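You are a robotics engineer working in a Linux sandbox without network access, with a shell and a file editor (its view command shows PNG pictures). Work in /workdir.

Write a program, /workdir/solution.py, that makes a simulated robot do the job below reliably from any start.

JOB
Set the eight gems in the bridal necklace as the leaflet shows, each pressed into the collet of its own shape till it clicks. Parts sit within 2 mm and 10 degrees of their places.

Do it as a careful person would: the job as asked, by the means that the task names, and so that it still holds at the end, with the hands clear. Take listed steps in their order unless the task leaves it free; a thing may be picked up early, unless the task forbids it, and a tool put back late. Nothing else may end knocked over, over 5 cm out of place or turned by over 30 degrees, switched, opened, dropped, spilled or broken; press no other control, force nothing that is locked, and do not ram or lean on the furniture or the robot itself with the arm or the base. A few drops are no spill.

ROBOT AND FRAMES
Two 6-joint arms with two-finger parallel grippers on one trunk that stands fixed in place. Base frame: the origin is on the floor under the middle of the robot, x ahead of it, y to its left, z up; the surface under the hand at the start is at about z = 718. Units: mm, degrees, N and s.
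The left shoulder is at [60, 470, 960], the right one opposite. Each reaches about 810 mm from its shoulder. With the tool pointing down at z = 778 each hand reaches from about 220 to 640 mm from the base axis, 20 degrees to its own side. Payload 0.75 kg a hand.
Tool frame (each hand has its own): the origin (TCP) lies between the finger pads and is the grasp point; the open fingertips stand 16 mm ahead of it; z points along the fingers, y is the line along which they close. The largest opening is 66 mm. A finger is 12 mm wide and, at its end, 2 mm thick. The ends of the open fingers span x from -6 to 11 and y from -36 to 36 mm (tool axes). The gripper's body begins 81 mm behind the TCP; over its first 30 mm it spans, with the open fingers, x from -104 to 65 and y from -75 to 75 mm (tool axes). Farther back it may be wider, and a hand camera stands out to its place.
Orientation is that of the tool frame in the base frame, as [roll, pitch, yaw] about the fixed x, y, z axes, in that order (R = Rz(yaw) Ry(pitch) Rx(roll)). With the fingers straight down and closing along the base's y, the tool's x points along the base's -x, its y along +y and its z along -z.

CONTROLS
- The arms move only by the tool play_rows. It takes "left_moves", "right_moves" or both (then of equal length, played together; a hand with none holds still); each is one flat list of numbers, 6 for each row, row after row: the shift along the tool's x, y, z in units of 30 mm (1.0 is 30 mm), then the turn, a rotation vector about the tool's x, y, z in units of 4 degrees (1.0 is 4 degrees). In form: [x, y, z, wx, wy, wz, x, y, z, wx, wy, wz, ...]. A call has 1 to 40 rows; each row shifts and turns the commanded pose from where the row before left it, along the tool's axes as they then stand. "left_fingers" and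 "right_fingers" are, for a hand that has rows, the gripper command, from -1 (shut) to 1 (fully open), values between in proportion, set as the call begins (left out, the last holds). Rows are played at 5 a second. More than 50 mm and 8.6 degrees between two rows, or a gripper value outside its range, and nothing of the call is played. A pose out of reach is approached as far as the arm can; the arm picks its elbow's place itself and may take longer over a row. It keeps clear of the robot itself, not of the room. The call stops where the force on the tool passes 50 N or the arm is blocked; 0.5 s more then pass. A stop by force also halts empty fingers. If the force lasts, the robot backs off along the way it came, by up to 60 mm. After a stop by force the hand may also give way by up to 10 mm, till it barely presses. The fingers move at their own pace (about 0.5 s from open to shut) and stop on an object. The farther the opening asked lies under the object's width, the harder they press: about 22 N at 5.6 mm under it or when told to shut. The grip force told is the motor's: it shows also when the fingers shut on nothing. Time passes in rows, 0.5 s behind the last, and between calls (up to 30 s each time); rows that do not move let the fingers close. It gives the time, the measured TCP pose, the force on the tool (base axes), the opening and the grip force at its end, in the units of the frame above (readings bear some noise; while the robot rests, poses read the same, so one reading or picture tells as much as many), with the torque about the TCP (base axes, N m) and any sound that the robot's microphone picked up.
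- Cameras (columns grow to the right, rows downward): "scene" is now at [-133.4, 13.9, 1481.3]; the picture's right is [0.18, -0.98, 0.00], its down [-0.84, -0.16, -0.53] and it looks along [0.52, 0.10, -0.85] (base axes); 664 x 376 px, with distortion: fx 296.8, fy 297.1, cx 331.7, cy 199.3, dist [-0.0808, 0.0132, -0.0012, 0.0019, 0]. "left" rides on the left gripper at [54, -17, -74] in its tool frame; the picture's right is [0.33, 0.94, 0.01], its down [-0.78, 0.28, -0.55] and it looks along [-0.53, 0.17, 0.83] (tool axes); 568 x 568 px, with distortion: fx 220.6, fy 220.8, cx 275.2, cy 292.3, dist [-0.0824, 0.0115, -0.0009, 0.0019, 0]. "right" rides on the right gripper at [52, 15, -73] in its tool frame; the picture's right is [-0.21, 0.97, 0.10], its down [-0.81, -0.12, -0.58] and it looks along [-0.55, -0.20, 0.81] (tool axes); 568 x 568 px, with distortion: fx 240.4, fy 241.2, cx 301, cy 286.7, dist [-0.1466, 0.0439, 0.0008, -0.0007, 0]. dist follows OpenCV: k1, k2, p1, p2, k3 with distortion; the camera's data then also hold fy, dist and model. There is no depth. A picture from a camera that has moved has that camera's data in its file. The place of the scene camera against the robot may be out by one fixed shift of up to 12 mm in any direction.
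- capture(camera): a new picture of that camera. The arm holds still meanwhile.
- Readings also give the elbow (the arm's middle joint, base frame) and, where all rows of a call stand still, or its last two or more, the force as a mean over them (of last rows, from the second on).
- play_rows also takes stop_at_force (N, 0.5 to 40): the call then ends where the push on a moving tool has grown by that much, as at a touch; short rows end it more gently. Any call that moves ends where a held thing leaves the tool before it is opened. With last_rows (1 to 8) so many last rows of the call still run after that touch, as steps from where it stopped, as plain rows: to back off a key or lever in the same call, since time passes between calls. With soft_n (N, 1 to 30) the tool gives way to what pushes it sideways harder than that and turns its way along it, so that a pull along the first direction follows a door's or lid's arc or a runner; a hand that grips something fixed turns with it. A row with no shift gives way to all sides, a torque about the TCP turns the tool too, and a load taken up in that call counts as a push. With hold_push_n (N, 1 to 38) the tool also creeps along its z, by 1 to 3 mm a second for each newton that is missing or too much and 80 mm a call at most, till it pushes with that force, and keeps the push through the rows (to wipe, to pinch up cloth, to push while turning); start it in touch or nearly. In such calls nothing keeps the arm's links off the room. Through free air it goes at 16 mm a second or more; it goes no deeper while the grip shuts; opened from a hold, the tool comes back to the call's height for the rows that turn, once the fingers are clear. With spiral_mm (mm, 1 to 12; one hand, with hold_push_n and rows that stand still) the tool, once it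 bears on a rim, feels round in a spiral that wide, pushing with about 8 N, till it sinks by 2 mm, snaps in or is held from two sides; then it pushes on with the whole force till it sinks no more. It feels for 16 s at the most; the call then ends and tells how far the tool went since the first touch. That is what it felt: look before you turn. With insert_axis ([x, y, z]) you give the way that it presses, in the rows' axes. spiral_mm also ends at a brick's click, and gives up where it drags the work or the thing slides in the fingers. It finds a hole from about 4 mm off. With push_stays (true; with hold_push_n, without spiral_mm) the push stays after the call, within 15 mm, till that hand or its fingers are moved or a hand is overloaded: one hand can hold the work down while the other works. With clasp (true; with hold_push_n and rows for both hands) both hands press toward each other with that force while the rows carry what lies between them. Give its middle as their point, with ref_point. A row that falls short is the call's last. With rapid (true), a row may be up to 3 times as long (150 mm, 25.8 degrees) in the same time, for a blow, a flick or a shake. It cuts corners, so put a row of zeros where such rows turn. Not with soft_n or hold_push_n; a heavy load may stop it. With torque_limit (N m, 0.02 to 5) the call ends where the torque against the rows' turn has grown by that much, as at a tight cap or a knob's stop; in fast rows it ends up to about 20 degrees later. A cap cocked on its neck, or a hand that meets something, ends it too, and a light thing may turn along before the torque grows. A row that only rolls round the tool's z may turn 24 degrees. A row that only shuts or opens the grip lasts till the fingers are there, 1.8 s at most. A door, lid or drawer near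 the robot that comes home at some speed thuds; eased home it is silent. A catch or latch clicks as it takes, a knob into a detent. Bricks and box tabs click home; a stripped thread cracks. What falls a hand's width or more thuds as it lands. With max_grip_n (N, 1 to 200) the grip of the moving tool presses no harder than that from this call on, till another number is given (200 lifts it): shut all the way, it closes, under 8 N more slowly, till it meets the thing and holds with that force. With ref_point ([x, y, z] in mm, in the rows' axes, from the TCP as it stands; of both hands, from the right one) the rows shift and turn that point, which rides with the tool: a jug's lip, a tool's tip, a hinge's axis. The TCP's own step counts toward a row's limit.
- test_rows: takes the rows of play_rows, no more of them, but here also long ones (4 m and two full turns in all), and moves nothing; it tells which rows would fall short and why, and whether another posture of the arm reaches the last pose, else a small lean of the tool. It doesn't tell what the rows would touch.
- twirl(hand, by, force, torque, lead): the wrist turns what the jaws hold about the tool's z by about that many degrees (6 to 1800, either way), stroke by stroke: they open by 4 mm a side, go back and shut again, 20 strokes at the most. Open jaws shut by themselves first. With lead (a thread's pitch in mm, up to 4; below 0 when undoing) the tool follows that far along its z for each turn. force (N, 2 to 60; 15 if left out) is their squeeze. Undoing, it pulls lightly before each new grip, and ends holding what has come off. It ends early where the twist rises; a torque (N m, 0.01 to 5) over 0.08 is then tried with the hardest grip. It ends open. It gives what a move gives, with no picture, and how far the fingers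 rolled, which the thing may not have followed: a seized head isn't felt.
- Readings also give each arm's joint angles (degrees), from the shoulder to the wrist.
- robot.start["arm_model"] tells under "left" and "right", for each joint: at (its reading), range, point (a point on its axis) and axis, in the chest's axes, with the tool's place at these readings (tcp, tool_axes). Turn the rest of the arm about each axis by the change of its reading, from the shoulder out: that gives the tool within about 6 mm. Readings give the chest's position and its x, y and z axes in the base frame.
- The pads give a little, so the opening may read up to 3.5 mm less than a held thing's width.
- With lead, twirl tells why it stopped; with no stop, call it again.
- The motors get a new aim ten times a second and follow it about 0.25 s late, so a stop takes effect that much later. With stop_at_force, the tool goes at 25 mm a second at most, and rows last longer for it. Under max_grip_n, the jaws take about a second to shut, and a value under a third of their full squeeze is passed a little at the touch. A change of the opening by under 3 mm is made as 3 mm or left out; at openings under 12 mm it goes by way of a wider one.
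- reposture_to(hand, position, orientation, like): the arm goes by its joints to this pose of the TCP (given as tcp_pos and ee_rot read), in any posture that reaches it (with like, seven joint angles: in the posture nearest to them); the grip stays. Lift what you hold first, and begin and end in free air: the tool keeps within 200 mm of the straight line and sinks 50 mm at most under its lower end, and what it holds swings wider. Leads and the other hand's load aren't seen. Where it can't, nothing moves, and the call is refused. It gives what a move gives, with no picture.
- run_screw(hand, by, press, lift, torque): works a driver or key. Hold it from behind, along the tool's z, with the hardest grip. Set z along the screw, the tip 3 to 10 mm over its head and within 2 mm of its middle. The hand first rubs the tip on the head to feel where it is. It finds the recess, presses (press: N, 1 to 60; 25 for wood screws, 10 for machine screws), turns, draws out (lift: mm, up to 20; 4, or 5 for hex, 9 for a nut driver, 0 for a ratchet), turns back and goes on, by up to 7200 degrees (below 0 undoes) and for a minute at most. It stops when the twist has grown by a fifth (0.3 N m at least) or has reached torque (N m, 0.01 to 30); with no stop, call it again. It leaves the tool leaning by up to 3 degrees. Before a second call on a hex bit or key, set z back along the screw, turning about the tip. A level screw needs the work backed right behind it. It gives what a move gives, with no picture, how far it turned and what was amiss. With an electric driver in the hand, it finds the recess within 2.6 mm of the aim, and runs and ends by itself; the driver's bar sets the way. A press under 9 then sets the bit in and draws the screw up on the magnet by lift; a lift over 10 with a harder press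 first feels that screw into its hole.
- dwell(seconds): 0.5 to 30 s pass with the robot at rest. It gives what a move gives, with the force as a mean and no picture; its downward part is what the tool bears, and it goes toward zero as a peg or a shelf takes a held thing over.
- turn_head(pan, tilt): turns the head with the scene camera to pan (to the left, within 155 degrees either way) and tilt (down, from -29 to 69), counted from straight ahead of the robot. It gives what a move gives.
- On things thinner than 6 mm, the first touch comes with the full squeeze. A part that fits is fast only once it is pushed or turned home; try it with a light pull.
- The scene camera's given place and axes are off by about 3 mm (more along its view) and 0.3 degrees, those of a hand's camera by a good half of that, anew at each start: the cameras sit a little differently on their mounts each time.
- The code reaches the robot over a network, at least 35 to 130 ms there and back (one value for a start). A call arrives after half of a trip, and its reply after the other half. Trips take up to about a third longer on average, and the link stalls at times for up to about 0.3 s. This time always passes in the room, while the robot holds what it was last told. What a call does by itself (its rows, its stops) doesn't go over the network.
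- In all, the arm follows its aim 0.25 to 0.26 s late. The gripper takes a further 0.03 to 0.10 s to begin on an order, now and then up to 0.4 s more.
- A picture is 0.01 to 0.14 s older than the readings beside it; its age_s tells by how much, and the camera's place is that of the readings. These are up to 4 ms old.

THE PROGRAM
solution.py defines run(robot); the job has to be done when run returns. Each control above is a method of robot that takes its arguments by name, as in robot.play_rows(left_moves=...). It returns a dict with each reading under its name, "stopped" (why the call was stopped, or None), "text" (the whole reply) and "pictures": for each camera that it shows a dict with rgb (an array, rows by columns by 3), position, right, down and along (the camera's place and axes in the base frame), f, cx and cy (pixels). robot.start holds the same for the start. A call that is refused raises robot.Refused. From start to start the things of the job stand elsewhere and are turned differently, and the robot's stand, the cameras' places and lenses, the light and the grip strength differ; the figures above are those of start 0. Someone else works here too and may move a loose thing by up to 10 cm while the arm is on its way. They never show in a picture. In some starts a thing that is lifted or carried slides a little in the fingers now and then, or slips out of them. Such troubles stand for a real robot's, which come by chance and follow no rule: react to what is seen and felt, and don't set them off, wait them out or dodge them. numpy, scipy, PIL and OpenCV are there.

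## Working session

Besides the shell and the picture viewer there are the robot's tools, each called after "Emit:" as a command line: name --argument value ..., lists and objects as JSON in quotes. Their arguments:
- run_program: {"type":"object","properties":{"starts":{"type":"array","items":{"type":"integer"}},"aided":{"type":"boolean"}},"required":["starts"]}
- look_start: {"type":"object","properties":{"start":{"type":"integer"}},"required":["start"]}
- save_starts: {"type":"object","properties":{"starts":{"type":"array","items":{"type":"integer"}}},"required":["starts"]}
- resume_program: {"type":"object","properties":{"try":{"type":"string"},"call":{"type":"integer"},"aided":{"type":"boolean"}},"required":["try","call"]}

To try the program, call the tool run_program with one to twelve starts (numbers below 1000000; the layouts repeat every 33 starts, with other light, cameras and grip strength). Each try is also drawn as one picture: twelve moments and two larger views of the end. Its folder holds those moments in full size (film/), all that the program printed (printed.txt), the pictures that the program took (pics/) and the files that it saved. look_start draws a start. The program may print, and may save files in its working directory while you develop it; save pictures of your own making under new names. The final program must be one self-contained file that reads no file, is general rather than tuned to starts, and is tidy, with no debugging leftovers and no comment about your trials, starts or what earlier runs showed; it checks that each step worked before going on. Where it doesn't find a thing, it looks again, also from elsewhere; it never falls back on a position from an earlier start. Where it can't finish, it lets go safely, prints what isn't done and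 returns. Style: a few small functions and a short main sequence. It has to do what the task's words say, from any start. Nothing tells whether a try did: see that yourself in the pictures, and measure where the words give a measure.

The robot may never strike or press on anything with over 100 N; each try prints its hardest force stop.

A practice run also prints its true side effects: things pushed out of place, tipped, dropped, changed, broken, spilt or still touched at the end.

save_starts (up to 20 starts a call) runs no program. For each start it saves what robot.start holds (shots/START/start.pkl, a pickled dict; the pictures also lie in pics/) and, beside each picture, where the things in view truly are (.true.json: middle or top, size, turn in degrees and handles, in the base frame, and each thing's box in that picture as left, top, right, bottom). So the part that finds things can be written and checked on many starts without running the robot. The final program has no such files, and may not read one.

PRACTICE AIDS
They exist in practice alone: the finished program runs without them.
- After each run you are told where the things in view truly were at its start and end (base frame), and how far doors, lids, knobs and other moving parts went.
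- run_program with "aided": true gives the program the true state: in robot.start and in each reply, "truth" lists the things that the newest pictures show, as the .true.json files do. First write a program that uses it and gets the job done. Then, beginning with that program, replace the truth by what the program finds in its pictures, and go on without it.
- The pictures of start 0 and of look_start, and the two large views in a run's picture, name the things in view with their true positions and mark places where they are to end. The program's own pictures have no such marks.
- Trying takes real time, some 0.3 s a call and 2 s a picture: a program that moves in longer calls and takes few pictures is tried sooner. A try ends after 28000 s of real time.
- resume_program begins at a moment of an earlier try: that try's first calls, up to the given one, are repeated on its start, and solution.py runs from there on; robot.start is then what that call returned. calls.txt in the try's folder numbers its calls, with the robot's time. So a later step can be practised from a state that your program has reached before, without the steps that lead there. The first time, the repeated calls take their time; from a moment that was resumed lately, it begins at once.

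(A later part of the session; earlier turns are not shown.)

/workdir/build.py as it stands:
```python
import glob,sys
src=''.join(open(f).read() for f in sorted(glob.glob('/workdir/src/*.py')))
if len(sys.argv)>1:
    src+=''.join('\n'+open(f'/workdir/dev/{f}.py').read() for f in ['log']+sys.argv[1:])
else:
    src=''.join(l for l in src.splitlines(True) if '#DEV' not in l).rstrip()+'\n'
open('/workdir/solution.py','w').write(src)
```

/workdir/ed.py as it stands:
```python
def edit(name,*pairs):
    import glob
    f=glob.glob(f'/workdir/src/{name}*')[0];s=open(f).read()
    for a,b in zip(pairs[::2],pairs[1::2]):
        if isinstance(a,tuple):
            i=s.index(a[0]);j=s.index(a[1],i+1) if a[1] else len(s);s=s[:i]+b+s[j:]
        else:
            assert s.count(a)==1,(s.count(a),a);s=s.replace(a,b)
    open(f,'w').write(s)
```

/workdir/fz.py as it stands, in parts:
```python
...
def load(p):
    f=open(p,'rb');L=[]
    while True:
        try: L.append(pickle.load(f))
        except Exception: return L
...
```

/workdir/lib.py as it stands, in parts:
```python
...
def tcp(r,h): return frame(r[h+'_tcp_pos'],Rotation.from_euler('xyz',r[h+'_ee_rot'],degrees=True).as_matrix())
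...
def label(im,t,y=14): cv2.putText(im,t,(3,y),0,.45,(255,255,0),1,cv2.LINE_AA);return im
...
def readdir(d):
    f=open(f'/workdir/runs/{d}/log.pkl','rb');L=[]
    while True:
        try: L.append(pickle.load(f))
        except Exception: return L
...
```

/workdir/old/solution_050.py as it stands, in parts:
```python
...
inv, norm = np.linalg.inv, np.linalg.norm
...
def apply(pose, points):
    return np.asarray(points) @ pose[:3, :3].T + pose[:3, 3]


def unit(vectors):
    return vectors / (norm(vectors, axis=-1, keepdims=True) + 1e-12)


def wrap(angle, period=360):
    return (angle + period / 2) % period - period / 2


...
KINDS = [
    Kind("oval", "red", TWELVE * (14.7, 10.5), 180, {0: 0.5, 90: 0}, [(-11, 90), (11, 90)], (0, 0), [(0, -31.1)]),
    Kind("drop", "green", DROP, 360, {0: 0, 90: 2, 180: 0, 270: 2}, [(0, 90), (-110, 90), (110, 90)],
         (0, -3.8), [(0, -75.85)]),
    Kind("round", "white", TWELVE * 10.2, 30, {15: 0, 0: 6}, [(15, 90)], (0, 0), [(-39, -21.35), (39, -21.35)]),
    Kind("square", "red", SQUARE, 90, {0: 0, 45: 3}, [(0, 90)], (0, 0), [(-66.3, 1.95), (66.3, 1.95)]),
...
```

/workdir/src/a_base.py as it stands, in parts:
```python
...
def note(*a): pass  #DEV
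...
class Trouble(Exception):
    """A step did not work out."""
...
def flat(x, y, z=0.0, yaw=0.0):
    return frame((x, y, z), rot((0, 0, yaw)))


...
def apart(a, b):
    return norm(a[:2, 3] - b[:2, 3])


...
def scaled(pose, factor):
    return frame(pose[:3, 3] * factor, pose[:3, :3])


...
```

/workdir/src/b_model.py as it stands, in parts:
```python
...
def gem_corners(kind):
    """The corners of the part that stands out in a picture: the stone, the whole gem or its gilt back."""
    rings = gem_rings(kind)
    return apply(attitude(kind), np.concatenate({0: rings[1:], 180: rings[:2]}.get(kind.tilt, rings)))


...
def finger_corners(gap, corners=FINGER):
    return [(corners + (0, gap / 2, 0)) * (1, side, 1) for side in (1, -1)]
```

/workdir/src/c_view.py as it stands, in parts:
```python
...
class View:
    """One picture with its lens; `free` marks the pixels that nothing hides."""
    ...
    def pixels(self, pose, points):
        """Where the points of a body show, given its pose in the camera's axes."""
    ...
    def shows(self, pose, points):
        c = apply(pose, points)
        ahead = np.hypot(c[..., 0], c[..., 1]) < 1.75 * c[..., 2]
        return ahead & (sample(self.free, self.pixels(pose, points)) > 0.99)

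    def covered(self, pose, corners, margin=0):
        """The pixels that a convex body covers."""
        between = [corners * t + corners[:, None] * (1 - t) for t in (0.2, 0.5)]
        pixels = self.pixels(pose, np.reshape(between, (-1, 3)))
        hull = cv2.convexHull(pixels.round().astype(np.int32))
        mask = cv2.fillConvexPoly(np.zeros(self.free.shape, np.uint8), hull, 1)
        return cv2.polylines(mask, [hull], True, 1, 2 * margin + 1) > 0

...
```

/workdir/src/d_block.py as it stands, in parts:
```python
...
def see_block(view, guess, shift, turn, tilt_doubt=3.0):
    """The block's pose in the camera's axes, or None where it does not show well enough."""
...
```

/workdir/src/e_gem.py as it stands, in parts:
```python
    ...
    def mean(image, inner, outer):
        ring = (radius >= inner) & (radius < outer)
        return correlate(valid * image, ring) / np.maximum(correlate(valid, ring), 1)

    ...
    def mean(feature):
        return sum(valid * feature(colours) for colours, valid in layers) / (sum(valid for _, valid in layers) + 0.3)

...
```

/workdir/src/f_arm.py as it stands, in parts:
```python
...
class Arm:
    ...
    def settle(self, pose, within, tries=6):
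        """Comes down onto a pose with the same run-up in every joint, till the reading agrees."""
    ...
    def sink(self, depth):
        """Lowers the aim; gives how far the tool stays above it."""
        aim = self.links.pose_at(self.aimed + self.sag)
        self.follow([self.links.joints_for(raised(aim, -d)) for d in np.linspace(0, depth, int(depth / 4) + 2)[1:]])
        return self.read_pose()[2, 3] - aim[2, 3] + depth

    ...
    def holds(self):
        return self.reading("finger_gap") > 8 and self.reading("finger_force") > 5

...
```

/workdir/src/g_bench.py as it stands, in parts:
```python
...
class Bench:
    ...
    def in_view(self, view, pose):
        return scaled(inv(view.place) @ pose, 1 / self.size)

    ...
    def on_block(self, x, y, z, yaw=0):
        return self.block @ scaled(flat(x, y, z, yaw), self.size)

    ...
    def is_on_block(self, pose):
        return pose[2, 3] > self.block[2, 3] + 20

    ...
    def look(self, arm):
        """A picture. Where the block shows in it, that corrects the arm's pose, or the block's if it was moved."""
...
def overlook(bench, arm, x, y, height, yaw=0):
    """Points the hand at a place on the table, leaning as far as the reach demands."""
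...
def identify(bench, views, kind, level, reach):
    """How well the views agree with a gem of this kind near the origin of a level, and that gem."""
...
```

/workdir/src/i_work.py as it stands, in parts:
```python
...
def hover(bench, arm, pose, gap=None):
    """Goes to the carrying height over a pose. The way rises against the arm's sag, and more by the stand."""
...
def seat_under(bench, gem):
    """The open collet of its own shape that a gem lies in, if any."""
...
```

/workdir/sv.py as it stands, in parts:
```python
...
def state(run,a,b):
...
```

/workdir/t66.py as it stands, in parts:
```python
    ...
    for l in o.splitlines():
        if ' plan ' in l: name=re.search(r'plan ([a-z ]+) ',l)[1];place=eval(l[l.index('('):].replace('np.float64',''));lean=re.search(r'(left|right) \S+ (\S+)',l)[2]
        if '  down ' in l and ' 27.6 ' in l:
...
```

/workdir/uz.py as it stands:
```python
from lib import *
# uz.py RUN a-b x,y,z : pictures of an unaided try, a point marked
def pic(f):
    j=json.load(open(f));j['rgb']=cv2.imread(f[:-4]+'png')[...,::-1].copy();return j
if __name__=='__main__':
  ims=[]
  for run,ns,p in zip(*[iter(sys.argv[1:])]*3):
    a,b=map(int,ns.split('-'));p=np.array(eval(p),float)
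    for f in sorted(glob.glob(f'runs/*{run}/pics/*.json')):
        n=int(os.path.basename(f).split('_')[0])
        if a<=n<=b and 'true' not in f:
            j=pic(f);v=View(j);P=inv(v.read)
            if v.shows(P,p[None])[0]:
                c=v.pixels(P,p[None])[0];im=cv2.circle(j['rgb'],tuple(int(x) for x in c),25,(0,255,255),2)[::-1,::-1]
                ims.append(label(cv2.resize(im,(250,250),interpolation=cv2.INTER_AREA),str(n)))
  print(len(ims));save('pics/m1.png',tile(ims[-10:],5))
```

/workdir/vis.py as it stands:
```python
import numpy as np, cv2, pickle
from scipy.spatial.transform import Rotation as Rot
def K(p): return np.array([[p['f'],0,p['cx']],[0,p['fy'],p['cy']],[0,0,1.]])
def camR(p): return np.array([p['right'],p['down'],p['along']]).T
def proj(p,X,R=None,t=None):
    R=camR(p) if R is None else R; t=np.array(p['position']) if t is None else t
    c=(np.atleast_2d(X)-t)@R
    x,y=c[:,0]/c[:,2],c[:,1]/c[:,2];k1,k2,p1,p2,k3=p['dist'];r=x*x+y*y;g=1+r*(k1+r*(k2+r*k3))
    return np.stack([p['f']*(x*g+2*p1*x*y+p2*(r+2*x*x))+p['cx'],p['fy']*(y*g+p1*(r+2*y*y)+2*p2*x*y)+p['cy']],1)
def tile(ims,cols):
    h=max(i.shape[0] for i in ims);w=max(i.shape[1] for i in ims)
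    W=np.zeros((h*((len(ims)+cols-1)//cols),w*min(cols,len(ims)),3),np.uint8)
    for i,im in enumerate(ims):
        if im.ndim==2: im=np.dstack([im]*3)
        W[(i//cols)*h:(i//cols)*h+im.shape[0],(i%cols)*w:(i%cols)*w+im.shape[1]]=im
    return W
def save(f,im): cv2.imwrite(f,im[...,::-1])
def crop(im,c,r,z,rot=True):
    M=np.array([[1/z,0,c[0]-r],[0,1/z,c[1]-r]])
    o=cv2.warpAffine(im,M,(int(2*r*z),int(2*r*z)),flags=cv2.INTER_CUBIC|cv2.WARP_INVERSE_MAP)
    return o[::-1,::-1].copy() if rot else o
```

```bash
cd /workdir && cat > solution.py <<'E'
def run(robot):
    s=robot.play_rows(left_moves=[0,0,-0.2,0,0,0]*3+[0]*6*5)
    print(s["left_force"], s["left_tcp_pos"], s["time"])
E
ls dev; grep -l "bench.block *=" dev/*.py; export OMP_NUM_THREADS=1; python - <<'E'
import glob,re
n=0;bad=[]
for f in sorted(sum([glob.glob(f'/workdir/runs/{r}_*/o.txt') for r in ('027','028','029','030','031','033','034','035','036','037','038','043')],[])):
    looks=[]
    for l in open(f):
        if l.strip().startswith('look'): looks.append(l.split()[:8])
        if l.strip().startswith('down'):
            n+=1
            if any(x[7]=='False' for x in looks[-3:]): bad.append((f.split('/')[3],[(x[1],x[4],x[6],x[7][0]) for x in looks[-3:]]))
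print(n,len(bad));[print(b) for b in bad[:15]]
E
```

```text
common.py
exp1.py
exp10.py
exp11.py
exp12.py
exp13.py
exp2.py
exp3.py
exp4.py
exp5.py
exp6.py
exp7.py
exp8.py
exp9.py
log.py
none.py
729 63
('027_start2', [('149', '0.72', '0.75', 'T'), ('151', '0.76', '0.65', 'F'), ('154', '0.76', '0.62', 'F')])
('027_start2', [('225', '0.72', '0.76', 'T'), ('227', '0.74', '0.70', 'T'), ('235', '0.74', '0.52', 'F')])
('027_start5', [('136', '1.00', '0.62', 'F'), ('139', '0.93', '0.53', 'F'), ('147', '0.89', '0.51', 'F')])
('027_start5', [('347', '0.80', '0.72', 'T'), ('350', '0.81', '0.62', 'F'), ('353', '0.83', '0.62', 'F')])
('027_start5', [('404', '0.74', '0.73', 'T'), ('406', '0.78', '0.60', 'F'), ('412', '0.78', '0.62', 'F')])
('027_start99', [('124', '1.00', '0.58', 'F'), ('126', '0.74', '0.37', 'F'), ('129', '0.67', '0.51', 'F')])
('027_start99', [('150', '0.91', '0.62', 'F'), ('152', '0.83', '0.57', 'F'), ('155', '0.74', '0.59', 'F')])
('027_start99', [('199', '0.89', '0.58', 'F'), ('201', '0.74', '0.50', 'F'), ('204', '0.74', '0.54', 'F')])
('027_start99', [('336', '0.81', '0.57', 'F'), ('338', '0.69', '0.56', 'F'), ('342', '0.61', '0.42', 'F')])
('027_start99', [('392', '0.81', '0.62', 'F'), ('394', '0.67', '0.53', 'F'), ('397', '0.57', '0.57', 'F')])
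('028_start0', [('219', '0.94', '0.76', 'T'), ('222', '0.93', '0.54', 'F'), ('226', '0.74', '0.49', 'F')])
('028_start0', [('461', '0.85', '0.67', 'F'), ('463', '0.70', '0.41', 'F'), ('471', '0.63', '0.56', 'F')])
('028_start0', [('643', '0.98', '0.78', 'T'), ('646', '0.69', '0.59', 'F'), ('654', '0.61', '0.61', 'F')])
('028_start0', [('787', '0.81', '0.84', 'T'), ('789', '0.67', '0.65', 'F'), ('794', '0.63', '0.52', 'F')])
('028_start104', [('105', '0.80', '0.83', 'T'), ('108', '0.87', '0.63', 'F'), ('111', '0.70', '0.52', 'F')])
```

Emit:
resume_program --try "050_start903837" --call 267

```text
start 903837: the program ran to its end; ended at 479 s after 1 calls; force stops 0; side effects: none; picture: runs/058_start903837/film.png
truly, at the start (base frame, mm): oval gem middle [507.0, 188.0, 724.0], turned 64.0 degrees; drop gem middle [440.0, -264.0, 724.0], turned 7.0 degrees; round gem middle [440.0, 281.0, 724.0], turned -122.0 degrees; round gem middle [580.0, 188.0, 724.0], turned 172.0 degrees; square gem middle [513.0, -144.0, 724.0], turned -154.0 degrees; square gem middle [590.0, 116.0, 724.0], turned 71.0 degrees; small round gem middle [381.0, -196.0, 724.0], turned -145.0 degrees; small round gem middle [264.0, -181.0, 724.0], turned -171.0 degrees; necklace setting block middle [427.0, 39.0, 733.0], turned -93.0 degrees; leaflet middle [773.0, -60.0, 860.0], turned -101.0 degrees; scrap tray middle [494.0, 484.0, 733.0], turned -43.0 degrees
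truly, at the end (base frame, mm): oval gem middle [388.0, -125.0, 751.0], turned -91.0 degrees; drop gem middle [344.0, -121.0, 751.0], turned -96.0 degrees; round gem middle [394.0, -163.0, 751.0], turned 85.0 degrees; round gem middle [400.0, -88.0, 751.0], turned 116.0 degrees; square gem middle [414.0, -192.0, 751.0], turned -95.0 degrees; square gem middle [425.0, -64.0, 753.0], turned -2.0 degrees; small round gem middle [376.0, -253.0, 724.0], turned -173.0 degrees; small round gem middle [264.0, -181.0, 724.0], turned -171.0 degrees; necklace setting block middle [418.0, -127.0, 733.0], turned -95.0 degrees; scrap tray middle [494.0, 484.0, 733.0], turned -43.0 degrees; leaflet middle [773.0, -60.0, 860.0], turned -101.0 degrees
[9.4, -6.3, -7.2] [435.2, 120.1, 776.3] 479.1
```

```bash
cd /workdir && cp old/solution_050.py solution.py && sed -n 82,127p src/g_bench.py && sed -n 174,205p src/i_work.py
```

```text
        view = arm.look()
        free = view.free.copy()
        for gem in self.others(None):
            view.hide(self.in_view(view, gem.pose), gem_corners(gem.kind), 4)
        guess = self.in_view(view, self.block)
        before = arm.pose()  #DEV
        if view.shows(guess, PEARLS).mean() > 0.2:
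            seen = see_block(view, guess, 120, 30, 0.15 + 3 / (1 + len(arm.sightings)) ** 2)
            if seen is not None:
                self.block_seen(arm, view, scaled(seen, self.size))
        keep(view, guess, self.in_view(view, self.block))  #DEV
        view.free = free
        note("    look", view.n, arm.side, f"pearls {view.shows(guess, PEARLS).mean():.2f} ag {getattr(view, 'agreeing', 0):.2f}", view.has_block, (arm.pose() - before)[:3, 3].round(1), rotvec(arm.pose() @ inv(before)).round(1))  #DEV
        return view

    def block_seen(self, arm, view, seen):
        found = arm.usual_base @ inv(arm.base) @ view.place @ seen
        found = flat(*found[:2, 3], self.block[2, 3], yaw_of(found))
        if len(arm.sightings) > 2 and rows_for(self.block, found, 14, 2.5) > 1:
            for gem in self.loose:
                if self.is_on_block(gem.pose):
                    gem.pose = found @ inv(self.block) @ gem.pose
            self.block = found
            note("   BLOCK MOVED", view.n, self.block[:3, 3], round(yaw_of(found)))  #DEV
        view.place, view.has_block = self.block @ inv(seen), True
        arm.is_at(view.place @ arm.mount)


def overlook(bench, arm, x, y, height, yaw=0):
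    """Points the hand at a place on the table, leaning as far as the reach demands."""
    bench.make_way(arm)
    out = np.r_[unit(arm.links.outward(np.array([x, y]))), 0]
    across = np.cross(out, (0, 0, 1))
    for back in range(0, 400, 10):
        axes = rot(across * min(back / 3, 30)) @ rot((0, 0, yaw)) @ DOWN
        pose = frame((x, y, TABLE_Z + height) - back * out, axes)
        if arm.joints_for(pose)[2] > 50:
            break
    arm.base = arm.usual_base
    arm.move(raised(arm.pose(), max(TABLE_Z + 90 - arm.pose()[2, 3], 0)), pose, gap=40)


def calibrate_camera(arm, views):
    """Finds the camera's colour cast from the table and its true mounting from the fingertips."""
    steps = np.arange(-200, 200, 8)
    table = [view.from_above(inv(view.place) @ WORK_AREA, steps * 0.7, steps * 1.2, 0) for view in views]


def lower(bench, arm, gem, place, top):
    """Lowers the held gem onto a place of the block, past things as high as top; gives where it comes to rest."""
    for height, within in ((top + 9, 2), (top + 4.5, (0.7, 0.7, 1.5))):
        bench.look(arm)
        arm.settle(bench.on_block(*place[:2], height, place[3]) @ gem.grasp, within)
    arm.sink(height - place[2] + 1.5)
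    bench.look(arm)
    if not arm.holds():
        raise Trouble(f"the {gem.kind.name} gem has slipped out")
    d = inv(bench.on_block(*place)) @ arm.pose() @ inv(gem.grasp); y = unit(gem.grasp[:2, 1])  #DEV
    note("   down", arm.robot.n, gem.kind.name[:2], arm.side[0], place[2], np.array([d[:2, 3] @ (y[1], -y[0]), d[:2, 3] @ y, d[2, 3]]).round(1), round(yaw_of(d)), arm.clicked)  #DEV
    return bench.block_place((arm.pose() @ inv(gem.grasp))[:3, 3])


def put_down(bench, arm, gem, place):
    hover(bench, arm, bench.on_block(*place) @ gem.grasp)
    lower(bench, arm, gem, place, VELVET_Z)


def put_in(bench, arm, gem, place):
    """Lowers the held gem into its collet, and again if it is seen to have come down beside it."""
    hover(bench, arm, bench.on_block(*place) @ gem.grasp)
    *spot, height = lower(bench, arm, gem, place, RIM_Z)
    if height > (LOOSE_Z + RIM_Z) / 2 and norm(np.subtract(spot, place[:2])) > 0.8 and not arm.clicked:
        lower(bench, arm, gem, place, RIM_Z)


def carry(bench, arm, gem, goal):
    """Leaves the held gem at its goal, or on the velvet if that fails."""
    if goal.purpose == "tip":
```

```bash
cd /workdir && export OMP_NUM_THREADS=1; python - <<'E'
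import glob,re
for r in ('029','030','031','033','034','035','036','037','038','043'):
  n=0;bad=[]
  for f in sorted(glob.glob(f'/workdir/runs/{r}_*/o.txt')):
    looks=[]
    for l in open(f):
        if l.strip().startswith('look'): looks.append(l.split()[:8])
        if l.strip().startswith('down'):
            n+=1
            if any(x[7]=='False' for x in looks[-3:]): bad.append((f.split('/')[3][9:],looks[-3][1],looks[-3][4],''.join(x[7][0] for x in looks[-3:])))
  print(r,n,len(bad),bad[:8])
E
cat dev/exp13.py | head -50; cat > t82.py <<'E'
from uz import *
# the lost block of 903837: does a search as wide as the camera is high find it?
d='runs/050_start903837/pics/';B=flat(431,41,718,-95);size=.965
st=pickle.load(open('shots/0/start.pkl','rb'))
for n in '319_left 323_left 325_left 327_left 329_left 331_left 333_left 337_right 339_right 341_right 343_right 345_right 349_right 351_right'.split():
    v=View(pic(d+n+'.json'));h=n.split('_')[1];M=inv(View(st['pictures'][h]).read)@tcp(st,h)
    v.free[cv2.dilate(np.uint8(v.covered(M,finger_corners(40)[0],6)|v.covered(M,finger_corners(40)[1],6)),None)>0]=0
    g=scaled(inv(v.read)@B,1/size);o=[]
    for shift in (120,inv(g)[2,3]):
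        t=time.time();seen=see_block(v,g,shift,30,3)
        o.append((None if seen is None else (v.read@scaled(seen,size))[:2,3].round().tolist(),round(v.agreeing,2),round(time.time()-t,1)))
    print(n,round(v.shows(g,PEARLS).mean(),2),round(inv(g)[2,3]),*o)
E
python t82.py | sed 's/np.float64//g'
```

```text
029 209 10 [('206', '348', '0.93', 'TTF'), ('208', '178', '0.85', 'FFF'), ('211', '317', '0.31', 'FFF'), ('211', '329', '0.30', 'FFF'), ('211', '340', '0.30', 'FFF'), ('211', '376', '0.33', 'FFF'), ('214', '238', '0.87', 'TFF'), ('217', '89', '0.78', 'TFT')]
030 102 3 [('213', '425', '0.96', 'TTF'), ('224', '444', '0.35', 'FFF'), ('224', '457', '0.31', 'FFF')]
031 94 2 [('205', '180', '0.83', 'FFF'), ('215', '523', '0.33', 'TTF')]
033 29 0 []
034 60 5 [('3017', '241', '0.83', 'TTF'), ('3017', '264', '0.81', 'TTF'), ('3017', '447', '0.50', 'TTF'), ('3017', '456', '0.50', 'FTT'), ('3017', '485', '0.59', 'TTF')]
035 0 0 []
036 0 0 []
037 95 5 [('305', '320', '0.98', 'TTF'), ('307', '192', '0.81', 'TFT'), ('307', '458', '0.31', 'FFF'), ('340', '197', '0.81', 'TFF'), ('373', '214', '0.85', 'FFF')]
038 72 21 [('400', '128', '0.78', 'TTF'), ('400', '154', '0.87', 'TFF'), ('400', '262', '0.83', 'FFF'), ('400', '328', '0.72', 'TTF'), ('400', '666', '0.80', 'TFF'), ('401', '348', '0.44', 'TTF'), ('401', '714', '0.44', 'TTF'), ('401', '814', '0.44', 'TTF')]
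043 8 0 []
HOOK = 0.66
def run(robot):
    global HOOK
    robot = Logged(robot); bench = Bench(robot); find_block(bench); measure_size(bench); survey(bench)
    rng = np.random.default_rng(int(bench.block[0, 3] * 10))
    def true(gem, pose):
        T = [t for t in robot.last.get('truth') or [] if t['name'] == gem.kind.name + ' gem']
        return min(T, key=lambda t: norm(t['centre'][:2] - pose[:2, 3]))
    for gem in list(bench.loose):
        for HOOK in (45, 80):
            try:
                top = np.r_[gem.kind.waist, gem_corners(gem.kind)[:, 2].max()] * bench.size
                ways = [w for w in touches(bench, top) if abs(w[1][2, 0]) > 0.5]; rng.shuffle(ways)
                for way in ways[:150]:
                    shift = flat(*arc(HOOK, [rng.uniform(0, 360)])[0]); end = shift @ gem.pose
                    if can_slide(bench, gem, shift) and apart(end, bench.block) < max(230, apart(gem.pose, bench.block)) and max(strain(bench, way[0], p @ way[1], 0, bench.others(gem)) for p in (gem.pose, end)) < 5: break
                else: continue
                arm = way[0]; hover(bench, arm, gem.pose @ way[1], 40); bench.look(arm); a = true(gem, gem.pose)
                slide(bench, gem, *way, shift); hover(bench, arm, arm.pose(), 40); v = bench.look(arm); b = true(gem, gem.pose)
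                m = np.subtract(b['centre'], a['centre'])[:2]; u = unit(shift[:2, 3]); P = arm.pose()
                note('DROP', gem.kind.name[:2], HOOK, round(np.degrees(np.arcsin(P[2, 0]))), 'z %.1f y %.1f' % (u @ P[:2, 2], u @ P[:2, 1]), 'moved', round(m @ u), round(m @ (-u[1], u[0])), b['tilt'])
                gem.pose = flat(*m) @ inv(shift) @ end
                gem.pose = gem.pose @ flat(0, 0, 0, b['yaw'] - a['yaw'])
            except (Trouble, ValueError) as t: note('TROUBLE', robot.n, str(t)[:60]); break
319_left 0.48 148 (None, (0.04), 1.0) (None, (0.04), 1.1)
323_left 0.65 160 (None, (0.14), 1.1) (None, (0.32), 1.1)
325_left 0.87 153 (None, (0.16), 1.0) (None, (0.27), 1.1)
327_left 0.81 293 (None, (0.26), 1.0) (None, (0.52), 1.0)
329_left 0.11 286 (None, (0.24), 1.0) (None, (0.24), 0.9)
331_left 0.85 294 (None, (0.27), 1.0) ([420.0, -127.0], (0.75), 1.0)
333_left 0.3 296 (None, (0.5), 1.0) ([420.0, -125.0], (0.8), 1.0)
337_right 0.59 284 (None, (0.29), 1.0) ([413.0, -138.0], (0.99), 1.0)
339_right 0.06 279 (None, (0.61), 1.0) ([413.0, -142.0], (1.0), 1.0)
341_right 0.96 287 (None, (0.18), 1.0) ([414.0, -135.0], (0.83), 1.0)
343_right 0.48 290 ([509.0, 73.0], (0.79), 1.0) ([415.0, -133.0], (0.83), 0.9)
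345_right 0.63 148 (None, (0.17), 1.0) (None, (0.17), 1.0)
349_right 0.0 145 (None, (0.0), 0.9) (None, (0.0), 1.0)
351_right 0.46 160 (None, (0.36), 1.0) (None, (0.36), 1.1)
```

```bash
cd /workdir && export OMP_NUM_THREADS=1; python - <<'E'
from ed import edit
edit('g_','see_block(view, guess, 120, 30, 0.15','see_block(view, guess, inv(guess)[2, 3], 30, 0.15',
'''0)), pose, gap=40)''','''0)), pose, gap=None if arm.holds() else 40)''')
edit('i_',('def lower(','    if not arm.holds():'),'''def bring(bench, arm, gem, place):
    """Carries the held gem over a place of the block; if the block is not found there, looks from higher up."""
    def arrive():
        expected = bench.block
        hover(bench, arm, bench.on_block(*place) @ gem.grasp)
        return bench.look(arm).has_block and apart(bench.block, expected) < 25

    if not arrive():
        overlook(bench, arm, *bench.block[:2, 3], 210)
        bench.look(arm)
        arrive()


def lower(bench, arm, gem, place, top):
    """Lowers the held gem onto a place of the block, past things as high as top; gives where it comes to rest."""
    x, y, z, yaw = place
    arm.settle(bench.on_block(x, y, top + 9, yaw) @ gem.grasp, 2)
    bench.look(arm)
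    arm.settle(bench.on_block(x, y, top + 4.5, yaw) @ gem.grasp, (0.7, 0.7, 1.5))
    arm.sink(top + 6 - z)
    bench.look(arm)
''','''    hover(bench, arm, bench.on_block(*place) @ gem.grasp)
    lower(''','''    bring(bench, arm, gem, place)
    lower(''','''    hover(bench, arm, bench.on_block(*place) @ gem.grasp)
    *spot''','''    bring(bench, arm, gem, place)
    *spot''')
E
cat > dev/exp14.py <<'E'
_rng = np.random.default_rng(5); _count = [0, 0]
def falsify(bench, arm, why):
    side = 1 if arm.side == 'left' else -1
    d = arc(_rng.uniform(50, 170), [side * _rng.uniform(70, 120)])[0]
    new = flat(*d) @ bench.block @ flat(0, 0, 0, _rng.uniform(-8, 8))
    for g in bench.loose:
        if bench.is_on_block(g.pose): g.pose = new @ inv(bench.block) @ g.pose
    note('FALSE', why, arm.robot.n, bench.block[:2, 3].round(), d.round()); bench.block = new
_bring = bring
def bring(bench, arm, gem, place):
    global _rng
    if not _count[0]: _rng = np.random.default_rng(int(bench.block[0, 3] * 10))
    _count[0] += 1
    if _count[0] in (2, 4, 5, 7): falsify(bench, arm, 'bring')
    _bring(bench, arm, gem, place)
_press_home = press_home
def press_home(bench, arm, gem, seat):
    _count[1] += 1
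    if _count[1] == 5:
        falsify(bench, arm, 'press'); gem.presses_left -= 1
        raise Trouble('felt nothing (made up)')
    _press_home(bench, arm, gem, seat)
E
python build.py exp14 && python -c "import ast;ast.parse(open('solution.py').read())"; sed -n 174,215p src/i_work.py | cut -c1-130
```

```text
def bring(bench, arm, gem, place):
    """Carries the held gem over a place of the block; if the block is not found there, looks from higher up."""
    def arrive():
        expected = bench.block
        hover(bench, arm, bench.on_block(*place) @ gem.grasp)
        return bench.look(arm).has_block and apart(bench.block, expected) < 25

    if not arrive():
        overlook(bench, arm, *bench.block[:2, 3], 210)
        bench.look(arm)
        arrive()


def lower(bench, arm, gem, place, top):
    """Lowers the held gem onto a place of the block, past things as high as top; gives where it comes to rest."""
    x, y, z, yaw = place
    arm.settle(bench.on_block(x, y, top + 9, yaw) @ gem.grasp, 2)
    bench.look(arm)
    arm.settle(bench.on_block(x, y, top + 4.5, yaw) @ gem.grasp, (0.7, 0.7, 1.5))
    arm.sink(top + 6 - z)
    bench.look(arm)
    if not arm.holds():
        raise Trouble(f"the {gem.kind.name} gem has slipped out")
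    d = inv(bench.on_block(*place)) @ arm.pose() @ inv(gem.grasp); y = unit(gem.grasp[:2, 1])  #DEV
    note("   down", arm.robot.n, gem.kind.name[:2], arm.side[0], place[2], np.array([d[:2, 3] @ (y[1], -y[0]), d[:2, 3] @ y, d[2, 
    return bench.block_place((arm.pose() @ inv(gem.grasp))[:3, 3])


def put_down(bench, arm, gem, place):
    bring(bench, arm, gem, place)
    lower(bench, arm, gem, place, VELVET_Z)


def put_in(bench, arm, gem, place):
    """Lowers the held gem into its collet, and again if it is seen to have come down beside it."""
    bring(bench, arm, gem, place)
    *spot, height = lower(bench, arm, gem, place, RIM_Z)
    if height > (LOOSE_Z + RIM_Z) / 2 and norm(np.subtract(spot, place[:2])) > 0.8 and not arm.clicked:
        lower(bench, arm, gem, place, RIM_Z)
```

Emit:
run_program --starts '[5001,5008,5016]' --aided true

```text
start 5001: the program ran to its end; ended at 895 s after 468 calls; force stops 0; side effects: none; picture: runs/059_start5001/film.png
truly, at the start (base frame, mm): oval gem middle [543.0, -290.0, 727.0], turned -5.0 degrees; drop gem middle [376.0, 320.0, 727.0], turned -95.0 degrees; round gem middle [596.0, -231.0, 727.0], turned 144.0 degrees; square gem middle [481.0, -163.0, 727.0], turned 4.0 degrees; small round gem middle [535.0, 312.0, 727.0], turned 138.0 degrees; small round gem middle [446.0, 236.0, 727.0], turned 35.0 degrees; necklace setting block middle [508.0, 28.0, 736.0], turned -76.0 degrees
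truly, at the end (base frame, mm): oval gem middle [479.0, 20.0, 755.0], turned -74.0 degrees; drop gem middle [435.0, 9.0, 755.0], turned -75.0 degrees; round gem middle [498.0, -16.0, 755.0], turned -16.0 degrees; round gem middle [479.0, 61.0, 755.0], turned -166.0 degrees; square gem middle [528.0, -37.0, 755.0], turned -75.0 degrees; square gem middle [495.0, 93.0, 755.0], turned -77.0 degrees; small round gem middle [561.0, -43.0, 755.0], turned -75.0 degrees; scrap tray middle [461.0, 532.0, 735.0], turned -85.0 degrees; stained dial middle [281.0, 724.0, 759.0], turned -50.0 degrees; onyx clock case middle [276.0, 720.0, 754.0], turned -50.0 degrees
All eight gems are set.

start 5008: the program ran to its end; ended at 781 s after 418 calls; force stops 0; side effects: none; picture: runs/059_start5008/film.png
truly, at the start (base frame, mm): oval gem middle [472.0, -145.0, 719.0], turned 171.0 degrees; drop gem middle [476.0, 185.0, 719.0], turned 171.0 degrees; round gem middle [462.0, -223.0, 719.0], turned -99.0 degrees; round gem middle [551.0, 300.0, 719.0], turned -80.0 degrees; square gem middle [304.0, -181.0, 719.0], turned -170.0 degrees; square gem middle [354.0, -271.0, 719.0], turned 72.0 degrees; small round gem middle [433.0, 249.0, 719.0], turned 87.0 degrees; small round gem middle [415.0, 370.0, 719.0], turned 91.0 degrees; necklace setting block middle [425.0, 19.0, 728.0], turned -90.0 degrees
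truly, at the end (base frame, mm): oval gem middle [393.0, 21.0, 745.0], turned -90.0 degrees; drop gem middle [350.0, 20.0, 745.0], turned -89.0 degrees; round gem middle [402.0, -16.0, 745.0], turned -28.0 degrees; round gem middle [402.0, 58.0, 745.0], turned 1.0 degrees; square gem middle [425.0, -42.0, 745.0], turned 1.0 degrees; square gem middle [424.0, 84.0, 745.0], turned 1.0 degrees; small round gem middle [454.0, -55.0, 745.0], turned -62.0 degrees; scrap tray middle [565.0, 514.0, 727.0], turned -131.0 degrees
All eight gems are set.

start 5016: the program ran to its end; ended at 811 s after 423 calls; force stops 0; side effects: none; picture: runs/059_start5016/film.png
truly, at the start (base frame, mm): oval gem middle [507.0, 188.0, 724.0], turned 64.0 degrees; drop gem middle [440.0, -264.0, 724.0], turned 7.0 degrees; round gem middle [440.0, 281.0, 724.0], turned -122.0 degrees; round gem middle [580.0, 188.0, 724.0], turned 172.0 degrees; square gem middle [513.0, -144.0, 724.0], turned -154.0 degrees; square gem middle [590.0, 116.0, 724.0], turned 71.0 degrees; small round gem middle [381.0, -196.0, 724.0], turned -145.0 degrees; small round gem middle [264.0, -181.0, 724.0], turned -171.0 degrees; necklace setting block middle [427.0, 39.0, 733.0], turned -93.0 degrees; leaflet middle [773.0, -60.0, 860.0], turned -101.0 degrees; scrap tray middle [494.0, 484.0, 733.0], turned -43.0 degrees
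truly, at the end (base frame, mm): oval gem middle [406.0, 42.0, 751.0], turned -96.0 degrees; drop gem middle [363.0, 44.0, 751.0], turned -94.0 degrees; round gem middle [413.0, 4.0, 751.0], turned 147.0 degrees; round gem middle [418.0, 79.0, 751.0], turned 113.0 degrees; square gem middle [434.0, -24.0, 751.0], turned 176.0 degrees; square gem middle [442.0, 104.0, 751.0], turned -3.0 degrees; small round gem middle [472.0, 116.0, 751.0], turned 84.0 degrees; small round gem middle [462.0, -40.0, 751.0], turned 88.0 degrees; scrap tray middle [494.0, 484.0, 733.0], turned -43.0 degrees
All eight gems are set.
```

```bash
cd /workdir && cp old/solution_050.py solution.py; for d in $(ls -d runs/* | tail -3); do echo == $d; grep -E "FALSE|BLOCK MOVED|TROUBLE|^SET|MAP|Traceback" $d/o.txt | cut -c1-70 | tr -s ' ' | tr '\n' ';'; echo; done
```

```text
== runs/059_start5001
 MAP 43 [('ro', 0, 571, -177), ('sq', 0, 474, -165), ('ro', 0, 586, -;SET oval 77 145.1;FALSE bring 90 [506. 22.] [-10. 93.]; BLOCK MOVED 92 [505.34 22.61 721.8 ] -78;SET drop 114 220.4;SET round 148 277.7;FALSE bring 159 [505. 23.] [ 2. -61.]; BLOCK MOVED 161 [504.03 24.83 721.8 ] -77;FALSE bring 187 [504. 25.] [-16. 111.]; BLOCK MOVED 189 [504.9 23.37 721.8 ] -77;SET round 217 413.9;FALSE press 252 [505. 23.] [ -79. -140.];TROUBLE 252 felt nothing (made up); BLOCK MOVED 256 [507.88 18.32 721.8 ] -77;SET square 269 517.1;FALSE bring 281 [508. 18.] [ 12. 122.]; BLOCK MOVED 285 [508.01 20.99 721.8 ] -77;SET square 303 576.3;TROUBLE 335 the small round gem did not click;TROUBLE 342 the small round gem is not what lies there; MAP 359 [('sm', 0, 541, 301)]; MAP 377 [('sm', 0, 541, 300)]; MAP 395 [('sm', 0, 540, 299), ('sm', 0, 525, 102)];SET small round 414 786.0;SET small round 467 890.0;
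== runs/059_start5008
 MAP 45 [('ov', 0, 473, -146), ('dr', 0, 476, 177), ('ro', 0, 464, -2;SET oval 77 127.4;FALSE bring 90 [426. 15.] [ -6. 145.]; BLOCK MOVED 93 [426.01 15.79 719.21] -90;SET drop 114 200.3;SET round 150 260.8;FALSE bring 171 [426. 16.] [-25. 44.]; BLOCK MOVED 173 [425.62 16.01 719.21] -90;SET round 196 346.3;FALSE bring 211 [426. 16.] [ -82. -146.]; BLOCK MOVED 215 [424.83 13.59 719.21] -90;FALSE press 226 [425. 14.] [ -65. -153.];TROUBLE 226 felt nothing (made up); BLOCK MOVED 228 [421.7 10.28 719.21] -90;SET square 244 443.3;FALSE bring 284 [422. 10.] [-21. 164.]; BLOCK MOVED 286 [425.49 19.55 719.21] -90;SET square 317 580.1;SET small round 355 650.5;SET small round 417 776.6;
== runs/059_start5016
 MAP 41 [('ov', 0, 512, 180), ('sq', 0, 512, -144), ('ro', 0, 584, 17;SET oval 76 148.7;FALSE bring 89 [432. 36.] [ -8. -110.]; BLOCK MOVED 92 [431.34 33.51 712.44] -94;SET drop 122 240.8;SET round 153 294.7;FALSE bring 174 [431. 34.] [-23. 93.]; BLOCK MOVED 176 [430.65 36.4 712.44] -95;SET round 203 386.5;FALSE bring 216 [431. 36.] [ 7. -51.]; BLOCK MOVED 218 [433.78 35.27 712.44] -94;FALSE press 232 [434. 35.] [-46. -98.];TROUBLE 232 felt nothing (made up); BLOCK MOVED 238 [433.77 33.5 712.44] -95;SET square 252 481.0;SET square 288 555.5;TROUBLE 291 the small round gem is not where it was;TROUBLE 297 the small round gem is not what lies there; MAP 315 [('sm', 0, 265, -179), ('sm', 0, 287, -169)];FALSE bring 328 [434. 33.] [ 47. -159.]; BLOCK MOVED 332 [436.4 35.02 712.44] -95;SET small round 369 707.0;SET small round 422 806.8;
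```

```bash
cd /workdir && export OMP_NUM_THREADS=1; awk '/SET square 303/{p=1} p{print} /SET small round 414/{exit}' runs/059_start5001/o.txt | grep -v -E "settle|look 3[4-9]" | cut -c1-110 | tr -s ' '; python - <<'E'
from lib import *
L=readdir('059_start5001');last=None;ims=[]
for i,(n,k,r) in enumerate(L):
    if i<303 or n!='capture': continue
    g=[(t['centre'],t['tilt']) for t in r.get('truth') or [] if t['name']=='small round gem' and 0<t['centre'][1]<260]
    if g and g!=last: print(i,g);last=g
    if 320<i<343:
        v=View(r['pictures'][k['camera']]);c=v.pixels(inv(v.read),np.array([[525,112,757.]]))[0]
        ims.append(label(crop(np.array(r['pictures'][k['camera']]['rgb']),np.clip(c,60,508),60,1.8,False)[::-1,::-1].copy(),str(i)))
save('pics/m1.png',tile(ims,6))
E
```

```text
SET square 303 576.3
 plan small round 2.4 left 15 20 210 (-80.55, 31.75, 27.6, 270)
 look 305 left pearls 0.00 ag 0.00 False [0. 0. 0.] [ 0. -0. 0.]
 found 305 1.00 0.82 [-2.48 1.87 -0.23] 0.3
 look 307 left pearls 0.00 ag 0.00 False [0. 0. 0.] [ 0. -0. 0.]
 found 307 0.95 0.83 [ 0.28 0.07 -0.43] -2.2
 touch 0.7 [-11.5 5.2 12.3]
 found 310 0.96 0.81 [-0.06 -0.02 -0.04] 5.8
 grip -0.9 24.5
 held 314 0.96 [-0.03 0.68] -0.0 [ 0.15 0.85 20.94]
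 look 316 left pearls 0.48 ag 0.99 True [ 1. 0.1 -0.1] [ 0. 0.1 -0.4]
 look 319 left pearls 0.46 ag 0.98 True [0. 0.3 0.4] [-0. -0. 0.]
 look 323 left pearls 0.41 ag 0.99 True [ 0.3 -0.4 0.1] [-0.1 0. -0. ]
 down 323 sm l 27.6 [-0.6 0.3 2.1] 0 False
 look 327 left pearls 0.44 ag 0.99 True [ 0.5 -0.1 0. ] [ 0.1 -0.1 -0. ]
 top 0.9
 push 7 [-3.2 4.1 15.8] [520.93 107.88 779.07] False
 push 14 [-7.7 6.8 20.4] [521.33 107.29 778.29] False
 push 21 [-2.6 3. 30.6] [521.66 107.4 778.1 ] False
 push 28 [-3.1 3.5 34.8] [521.57 107.6 778.2 ] False
 push 35 [-7.8 7. 42.6] [521.69 107.73 778.11] False
TROUBLE 335 the small round gem did not click
 look 337 left pearls 0.52 ag 1.00 True [0.8 0.9 0.1] [-0.1 0.1 -0.3]
EXAM 342 small round 0 0.55 [0. 0.52]
TROUBLE 342 the small round gem is not what lies there
 gem small round 0 [541. 301. 722.] [0.97 1.01 0.98 2. ]
 gem small round 0 [541. 301. 722.] [0.97 1.01 0.98 2. ]
 MAP 359 [('sm', 0, 541, 301)]
 gem small round 0 [541. 300. 722.] [2.86 3.02 0.97 6. ]
 gem small round 0 [524. 104. 751.] [0.07 2.12 0.73 4. ]
 gem small round 0 [541. 300. 722.] [2.86 3.02 0.97 6. ]
 gem small round 0 [524. 104. 751.] [0.07 2.12 0.73 4. ]
 MAP 377 [('sm', 0, 541, 300)]
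 gem small round 0 [540. 299. 722.] [ 3.89 4.11 0.97 11. ]
 gem small round 0 [525. 102. 751.] [0.16 4.54 0.75 8. ]
 gem small round 0 [540. 299. 722.] [ 3.89 4.11 0.97 11. ]
 gem small round 0 [525. 102. 751.] [0.16 4.54 0.75 8. ]
 MAP 395 [('sm', 0, 540, 299), ('sm', 0, 525, 102)]
 look 400 left pearls 0.56 ag 0.94 True [-0.3 0.4 0.2] [ 0. -0.1 -0.1]
 look 402 left pearls 0.46 ag 1.00 True [0.4 0.6 0.3] [ 0.2 0. -0.2]
EXAM 402 small round 0 0.58 [0. 0.59]
 plan small round 7.9 left 15 -14 60 (-92, -62, 26, 0)
 look 404 left pearls 0.50 ag 0.99 True [-0.2 -0.4 0.2] [-0. -0.3 -0.1]
 found 404 0.94 0.94 [-0.1 0.22 -0.05] -2.7
 look 406 left pearls 0.63 ag 1.00 True [-0.2 0.1 0.1] [0. 0. 0.]
 top 0.1
 push 7 [ 6. -2.9 15.1] [524.04 100.38 780.18] False
 push 14 [-5.4 4.4 19.8] [523.94 100.59 780.18] False
 push 21 [-3.5 4.1 25.3] [524.07 100.4 779.9 ] False
 push 28 [-7.6 6.4 33.2] [524.17 100.5 779.9 ] False
 push 35 [-2.7 3.1 40.1] [523.87 101.46 779.37] True
SET small round 414 786.0
305 [([446.0, 236.0, 727.0], 0)]
314 [([446.0, 235.0, 727.0], 0)]
316 [([520.0, 117.0, 774.0], 1)]
319 [([522.0, 115.0, 768.0], 0)]
323 [([521.0, 114.0, 756.0], 1)]
327 [([521.0, 115.0, 756.0], 0)]
429 [([423.0, 69.0, 782.0], 1)]
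431 [([417.0, 66.0, 761.0], 1)]
434 [([416.0, 66.0, 753.0], 1)]
439 [([416.0, 66.0, 753.0], 0), ([521.0, 115.0, 755.0], 0)]
445 [([416.0, 67.0, 753.0], 0), ([521.0, 115.0, 755.0], 0)]
448 [([521.0, 115.0, 755.0], 0)]
```

View /workdir/pics/m1.png

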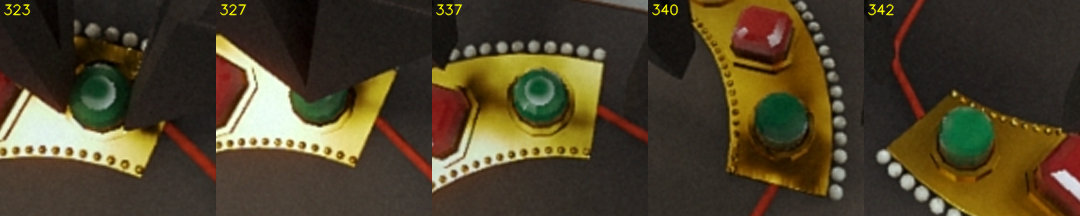

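```bash
cd /workdir && export OMP_NUM_THREADS=1; python - <<'E'
import glob
out=[]
for r in ('029','030','031','033','034','037','038','043','059'):
  for f in sorted(glob.glob(f'/workdir/runs/{r}_*/o.txt')):
    prev=''
    for l in open(f):
        if l.startswith('EXAM') and 'did not click' in prev: out.append(f.split('/')[3][:3]+' '+' '.join(l.split()[2:]).split('[')[0])
        if l.startswith(('EXAM','TROUBLE','SET')): prev=l
print(out)
E
cat sv.py | head -40
```

```text
['029 small round 0 0.83 ', '029 small round 0 0.75 ', '031 small round 0 0.81 ', '031 small round 0 0.67 ', '034 drop 0 0.8 ', '034 drop 0 0.82 ', '034 square 0 0.75 ', '034 oval 0 0.65 ', '034 drop 0 0.8 ', '034 square 0 0.85 ', '034 square 0 0.91 ', '034 round 0 0.86 ', '034 square 0 0.79 ', '034 square 0 0.69 ', '037 square 0 0.77 ', '037 square 0 0.68 ', '038 round 180 0.84 ', '059 small round 0 0.55 ']
from lib import *
import lib
class Fake:
    def __init__(s,st): s.start=st
def loadall(p):
    f=open(p,'rb');o=[]
    while True:
        try: o.append(pickle.load(f))
        except EOFError: return o
def state(run,a,b):
    d=os.path.basename(glob.glob(f'runs/*{run}')[0]);L=readdir(d);B=Bench(Fake(L[0][2]));o=open(f'runs/{d}/o.txt').read()
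    x=[float(v) for v in re.search(r'block \[(.*?)\]',o)[1].split()];B.block=flat(*x);B.size=np.mean([float(v) for v in re.findall(r'size \w+ \S+ (\S+)',o)])
    last=None
    for l in o.splitlines():
        if ' plan ' in l: last=eval(l[l.index('('):].replace('np.float64',''))
        if l.startswith('SET') and int(l.split()[-2])<a: B.filled.append(last[:2])
    V=[]
    for n,g,res,hb,free,white in loadall(f'runs/{d}/looks.pkl'):
        if a<=n<=b:
            v=View(L[n][2]['pictures'][L[n][1]['camera']]);v.rgb/=white;w=view_at(L,n);v.free=w.free;v.n=n;v.has_block=hb;v.place=B.block@inv(scaled(res,B.size));V.append(v)
    T={(t['name'][:-4],*t['centre'][:3],t['tilt']) for n,k,r in L[a:b+1] for t in r.get('truth',[]) if 'gem' in t['name']}
    return B,V,T
if __name__=='__main__':
  lib.note=lambda *a:None
  for arg in sys.argv[1:]:
    run,r=arg.split(':');B,V,T=state(run,*map(int,r.split('-')));t=time.time()
    ks=[k for k in KINDS if B.open_seats(k)];found=list(gems_in(B,V,ks));kn=[g for g in likeliest(B,found,.3) if not g.in_doubt];ks=[k for k in ks if sum(g.kind is k for g in kn)<len(B.open_seats(k))];print([k.name for k in ks]);found+=gems_in(B,V,sum(map(fallen,ks),[]),[g for g in likeliest(B,found,.3) if not g.in_doubt]);print(arg,len(V),f'{time.time()-t:.0f}s')
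    for t in T:
        if any(apart(g.pose,flat(*t[1:3]))<12 for g in B.set_gems()): continue
        near=sorted([e for e in found if apart(e[1].pose,flat(*t[1:3]))<22],key=lambda e:-e[0])
        if t[4]>5 or t[3]>B.block[2,3]+15 or not near or near[0][0]<.5: print('  true',t,[(g.kind.name[:2],g.kind.tilt,round(s,2),np.round(g.info[:3],2)) for s,g in near[:2]])
    print('  false',[(g.kind.name[:2],g.kind.tilt,B.block_place(g.pose[:3,3]).round(),round(s,2)) for s,g in sorted(found,key=lambda e:-e[0]) if s>.05 and all(apart(g.pose,flat(*t[1:3]))>22 for t in T)][:4])
```

```bash
cd /workdir && export OMP_NUM_THREADS=1; cat > t83.py <<'E'
from sv import *
lib.note=lambda *a:None
for run in ('059_start5001','059_start5008','059_start5016','037_start305','037_start307','037_start340','043_start805147'):
    B,V,T=state(run,11,30);o=[]
    for k in KINDS:
        for seat in k.seats:
            P=B.on_block(*seat,LOOSE_Z)
            W=[v for v in V if v.has_block and v.place[2,3]<930 and v.shows(B.in_view(v,P),gem_corners(k)).mean()>.6]
            if W:
                a,g=identify(B,W,k,P,24);o.append(f"{k.name[:2]}{a:.2f}{'*' if seat_under(B,g) else ''}")
    print(run,*o)
E
python t83.py
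```

```text
059_start5001 ov0.00 dr0.00 ro0.00* ro0.10 sq0.00* sq0.00* sm0.00
059_start5008 dr0.00 ro0.12 ro0.08 sq0.00* sq0.00* sm0.00 sm0.00
059_start5016 ov0.00 dr0.00 ro0.23 ro0.06 sq0.00* sq0.00* sm0.00
037_start305 ov0.00 dr0.00 ro0.00* ro0.00 sq0.00* sq0.00 sm0.00 sm0.00
037_start307 ov0.00 dr0.00* ro0.00* ro0.07 sq0.00 sq0.00* sm0.00
037_start340 ov0.00 dr0.00* ro0.04 ro0.02 sq0.00* sq0.00*
043_start805147 ov0.00* dr0.00 ro0.12 ro0.10 sq0.00* sq0.00 sm0.00
```

```bash
cd /workdir && export OMP_NUM_THREADS=1; python - <<'E'
from ed import edit
edit('i_','0.55 if seen.kind.tilt else 0.75','0.55 if seen.kind.tilt or seat_under(bench, seen) else 0.75')
E
python build.py && diff old/solution_050.py solution.py; python -c "import solution"; awk 'length>120' solution.py | wc -l; grep -c -E "DEV|note\(|open\(" solution.py; cp solution.py old/solution_060.py; cp -r src old/src_060
cat > chk.py <<'E'
import sys,re,numpy as np
sys.path.insert(0,'/workdir/old')
from solution_060 import *
# chk.py < lines "START o:x,y,yaw d:... r:... q:... s:..." : fits the seats to the true gem places
K=dict(zip('odrqs',KINDS))
for line in sys.stdin:
    s,*gs=line.split();ks=[K[g[0]] for g in gs];g=np.array([eval(x[2:]) for x in gs],float)
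    def seats(x,k): return [apply(flat(x[0],x[1],0,x[2]),np.r_[np.array(se)*x[3],0])[:2] for se in k.seats]
    def res(x): return np.ravel([min([c-p[:2] for c in seats(x,k)],key=norm) for k,p in zip(ks,g)])
    d=g[0,:2]-g[1,:2];x=least_squares(res,[*(g[0,:2]+unit(d)*31),np.degrees(np.arctan2(d[1],d[0]))-90,1]).x
    miss=[c.round().astype(int).tolist() for k in KINDS for c in seats(x,k) if norm(g[:,:2]-c,axis=1).min()>3]
    print(s,'block',x[:3].round(),'off',norm(res(x).reshape(-1,2),axis=1).max().round(1),'yaw',max(abs(round(wrap(p[2]-x[2],k.repeat))) for k,p in zip(ks,g)),'unlisted',miss)
E
```

```text
910c910
<             seen = see_block(view, guess, 120, 30, 0.15 + 3 / (1 + len(arm.sightings)) ** 2)
---
>             seen = see_block(view, guess, inv(guess)[2, 3], 30, 0.15 + 3 / (1 + len(arm.sightings)) ** 2)
939c939
<     arm.move(raised(arm.pose(), max(TABLE_Z + 90 - arm.pose()[2, 3], 0)), pose, gap=40)
---
>     arm.move(raised(arm.pose(), max(TABLE_Z + 90 - arm.pose()[2, 3], 0)), pose, gap=None if arm.holds() else 40)
1362c1362
<     if agreeing < max([0.55 if seen.kind.tilt else 0.75, *rivals]) - 0.2:
---
>     if agreeing < max([0.55 if seen.kind.tilt or seat_under(bench, seen) else 0.75, *rivals]) - 0.2:
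1436a1437,1449
> def bring(bench, arm, gem, place):
>     """Carries the held gem over a place of the block; if the block is not found there, looks from higher up."""
>     def arrive():
>         expected = bench.block
>         hover(bench, arm, bench.on_block(*place) @ gem.grasp)
>         return bench.look(arm).has_block and apart(bench.block, expected) < 25
> 
>     if not arrive():
>         overlook(bench, arm, *bench.block[:2, 3], 210)
>         bench.look(arm)
>         arrive()
> 
> 
1439,1442c1452,1456
<     for height, within in ((top + 9, 2), (top + 4.5, (0.7, 0.7, 1.5))):
<         bench.look(arm)
<         arm.settle(bench.on_block(*place[:2], height, place[3]) @ gem.grasp, within)
<     arm.sink(height - place[2] + 1.5)
---
>     x, y, z, yaw = place
>     arm.settle(bench.on_block(x, y, top + 9, yaw) @ gem.grasp, 2)
>     bench.look(arm)
>     arm.settle(bench.on_block(x, y, top + 4.5, yaw) @ gem.grasp, (0.7, 0.7, 1.5))
>     arm.sink(top + 6 - z)
1450c1464
<     hover(bench, arm, bench.on_block(*place) @ gem.grasp)
---
>     bring(bench, arm, gem, place)
1456c1470
<     hover(bench, arm, bench.on_block(*place) @ gem.grasp)
---
>     bring(bench, arm, gem, place)
0
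0
```

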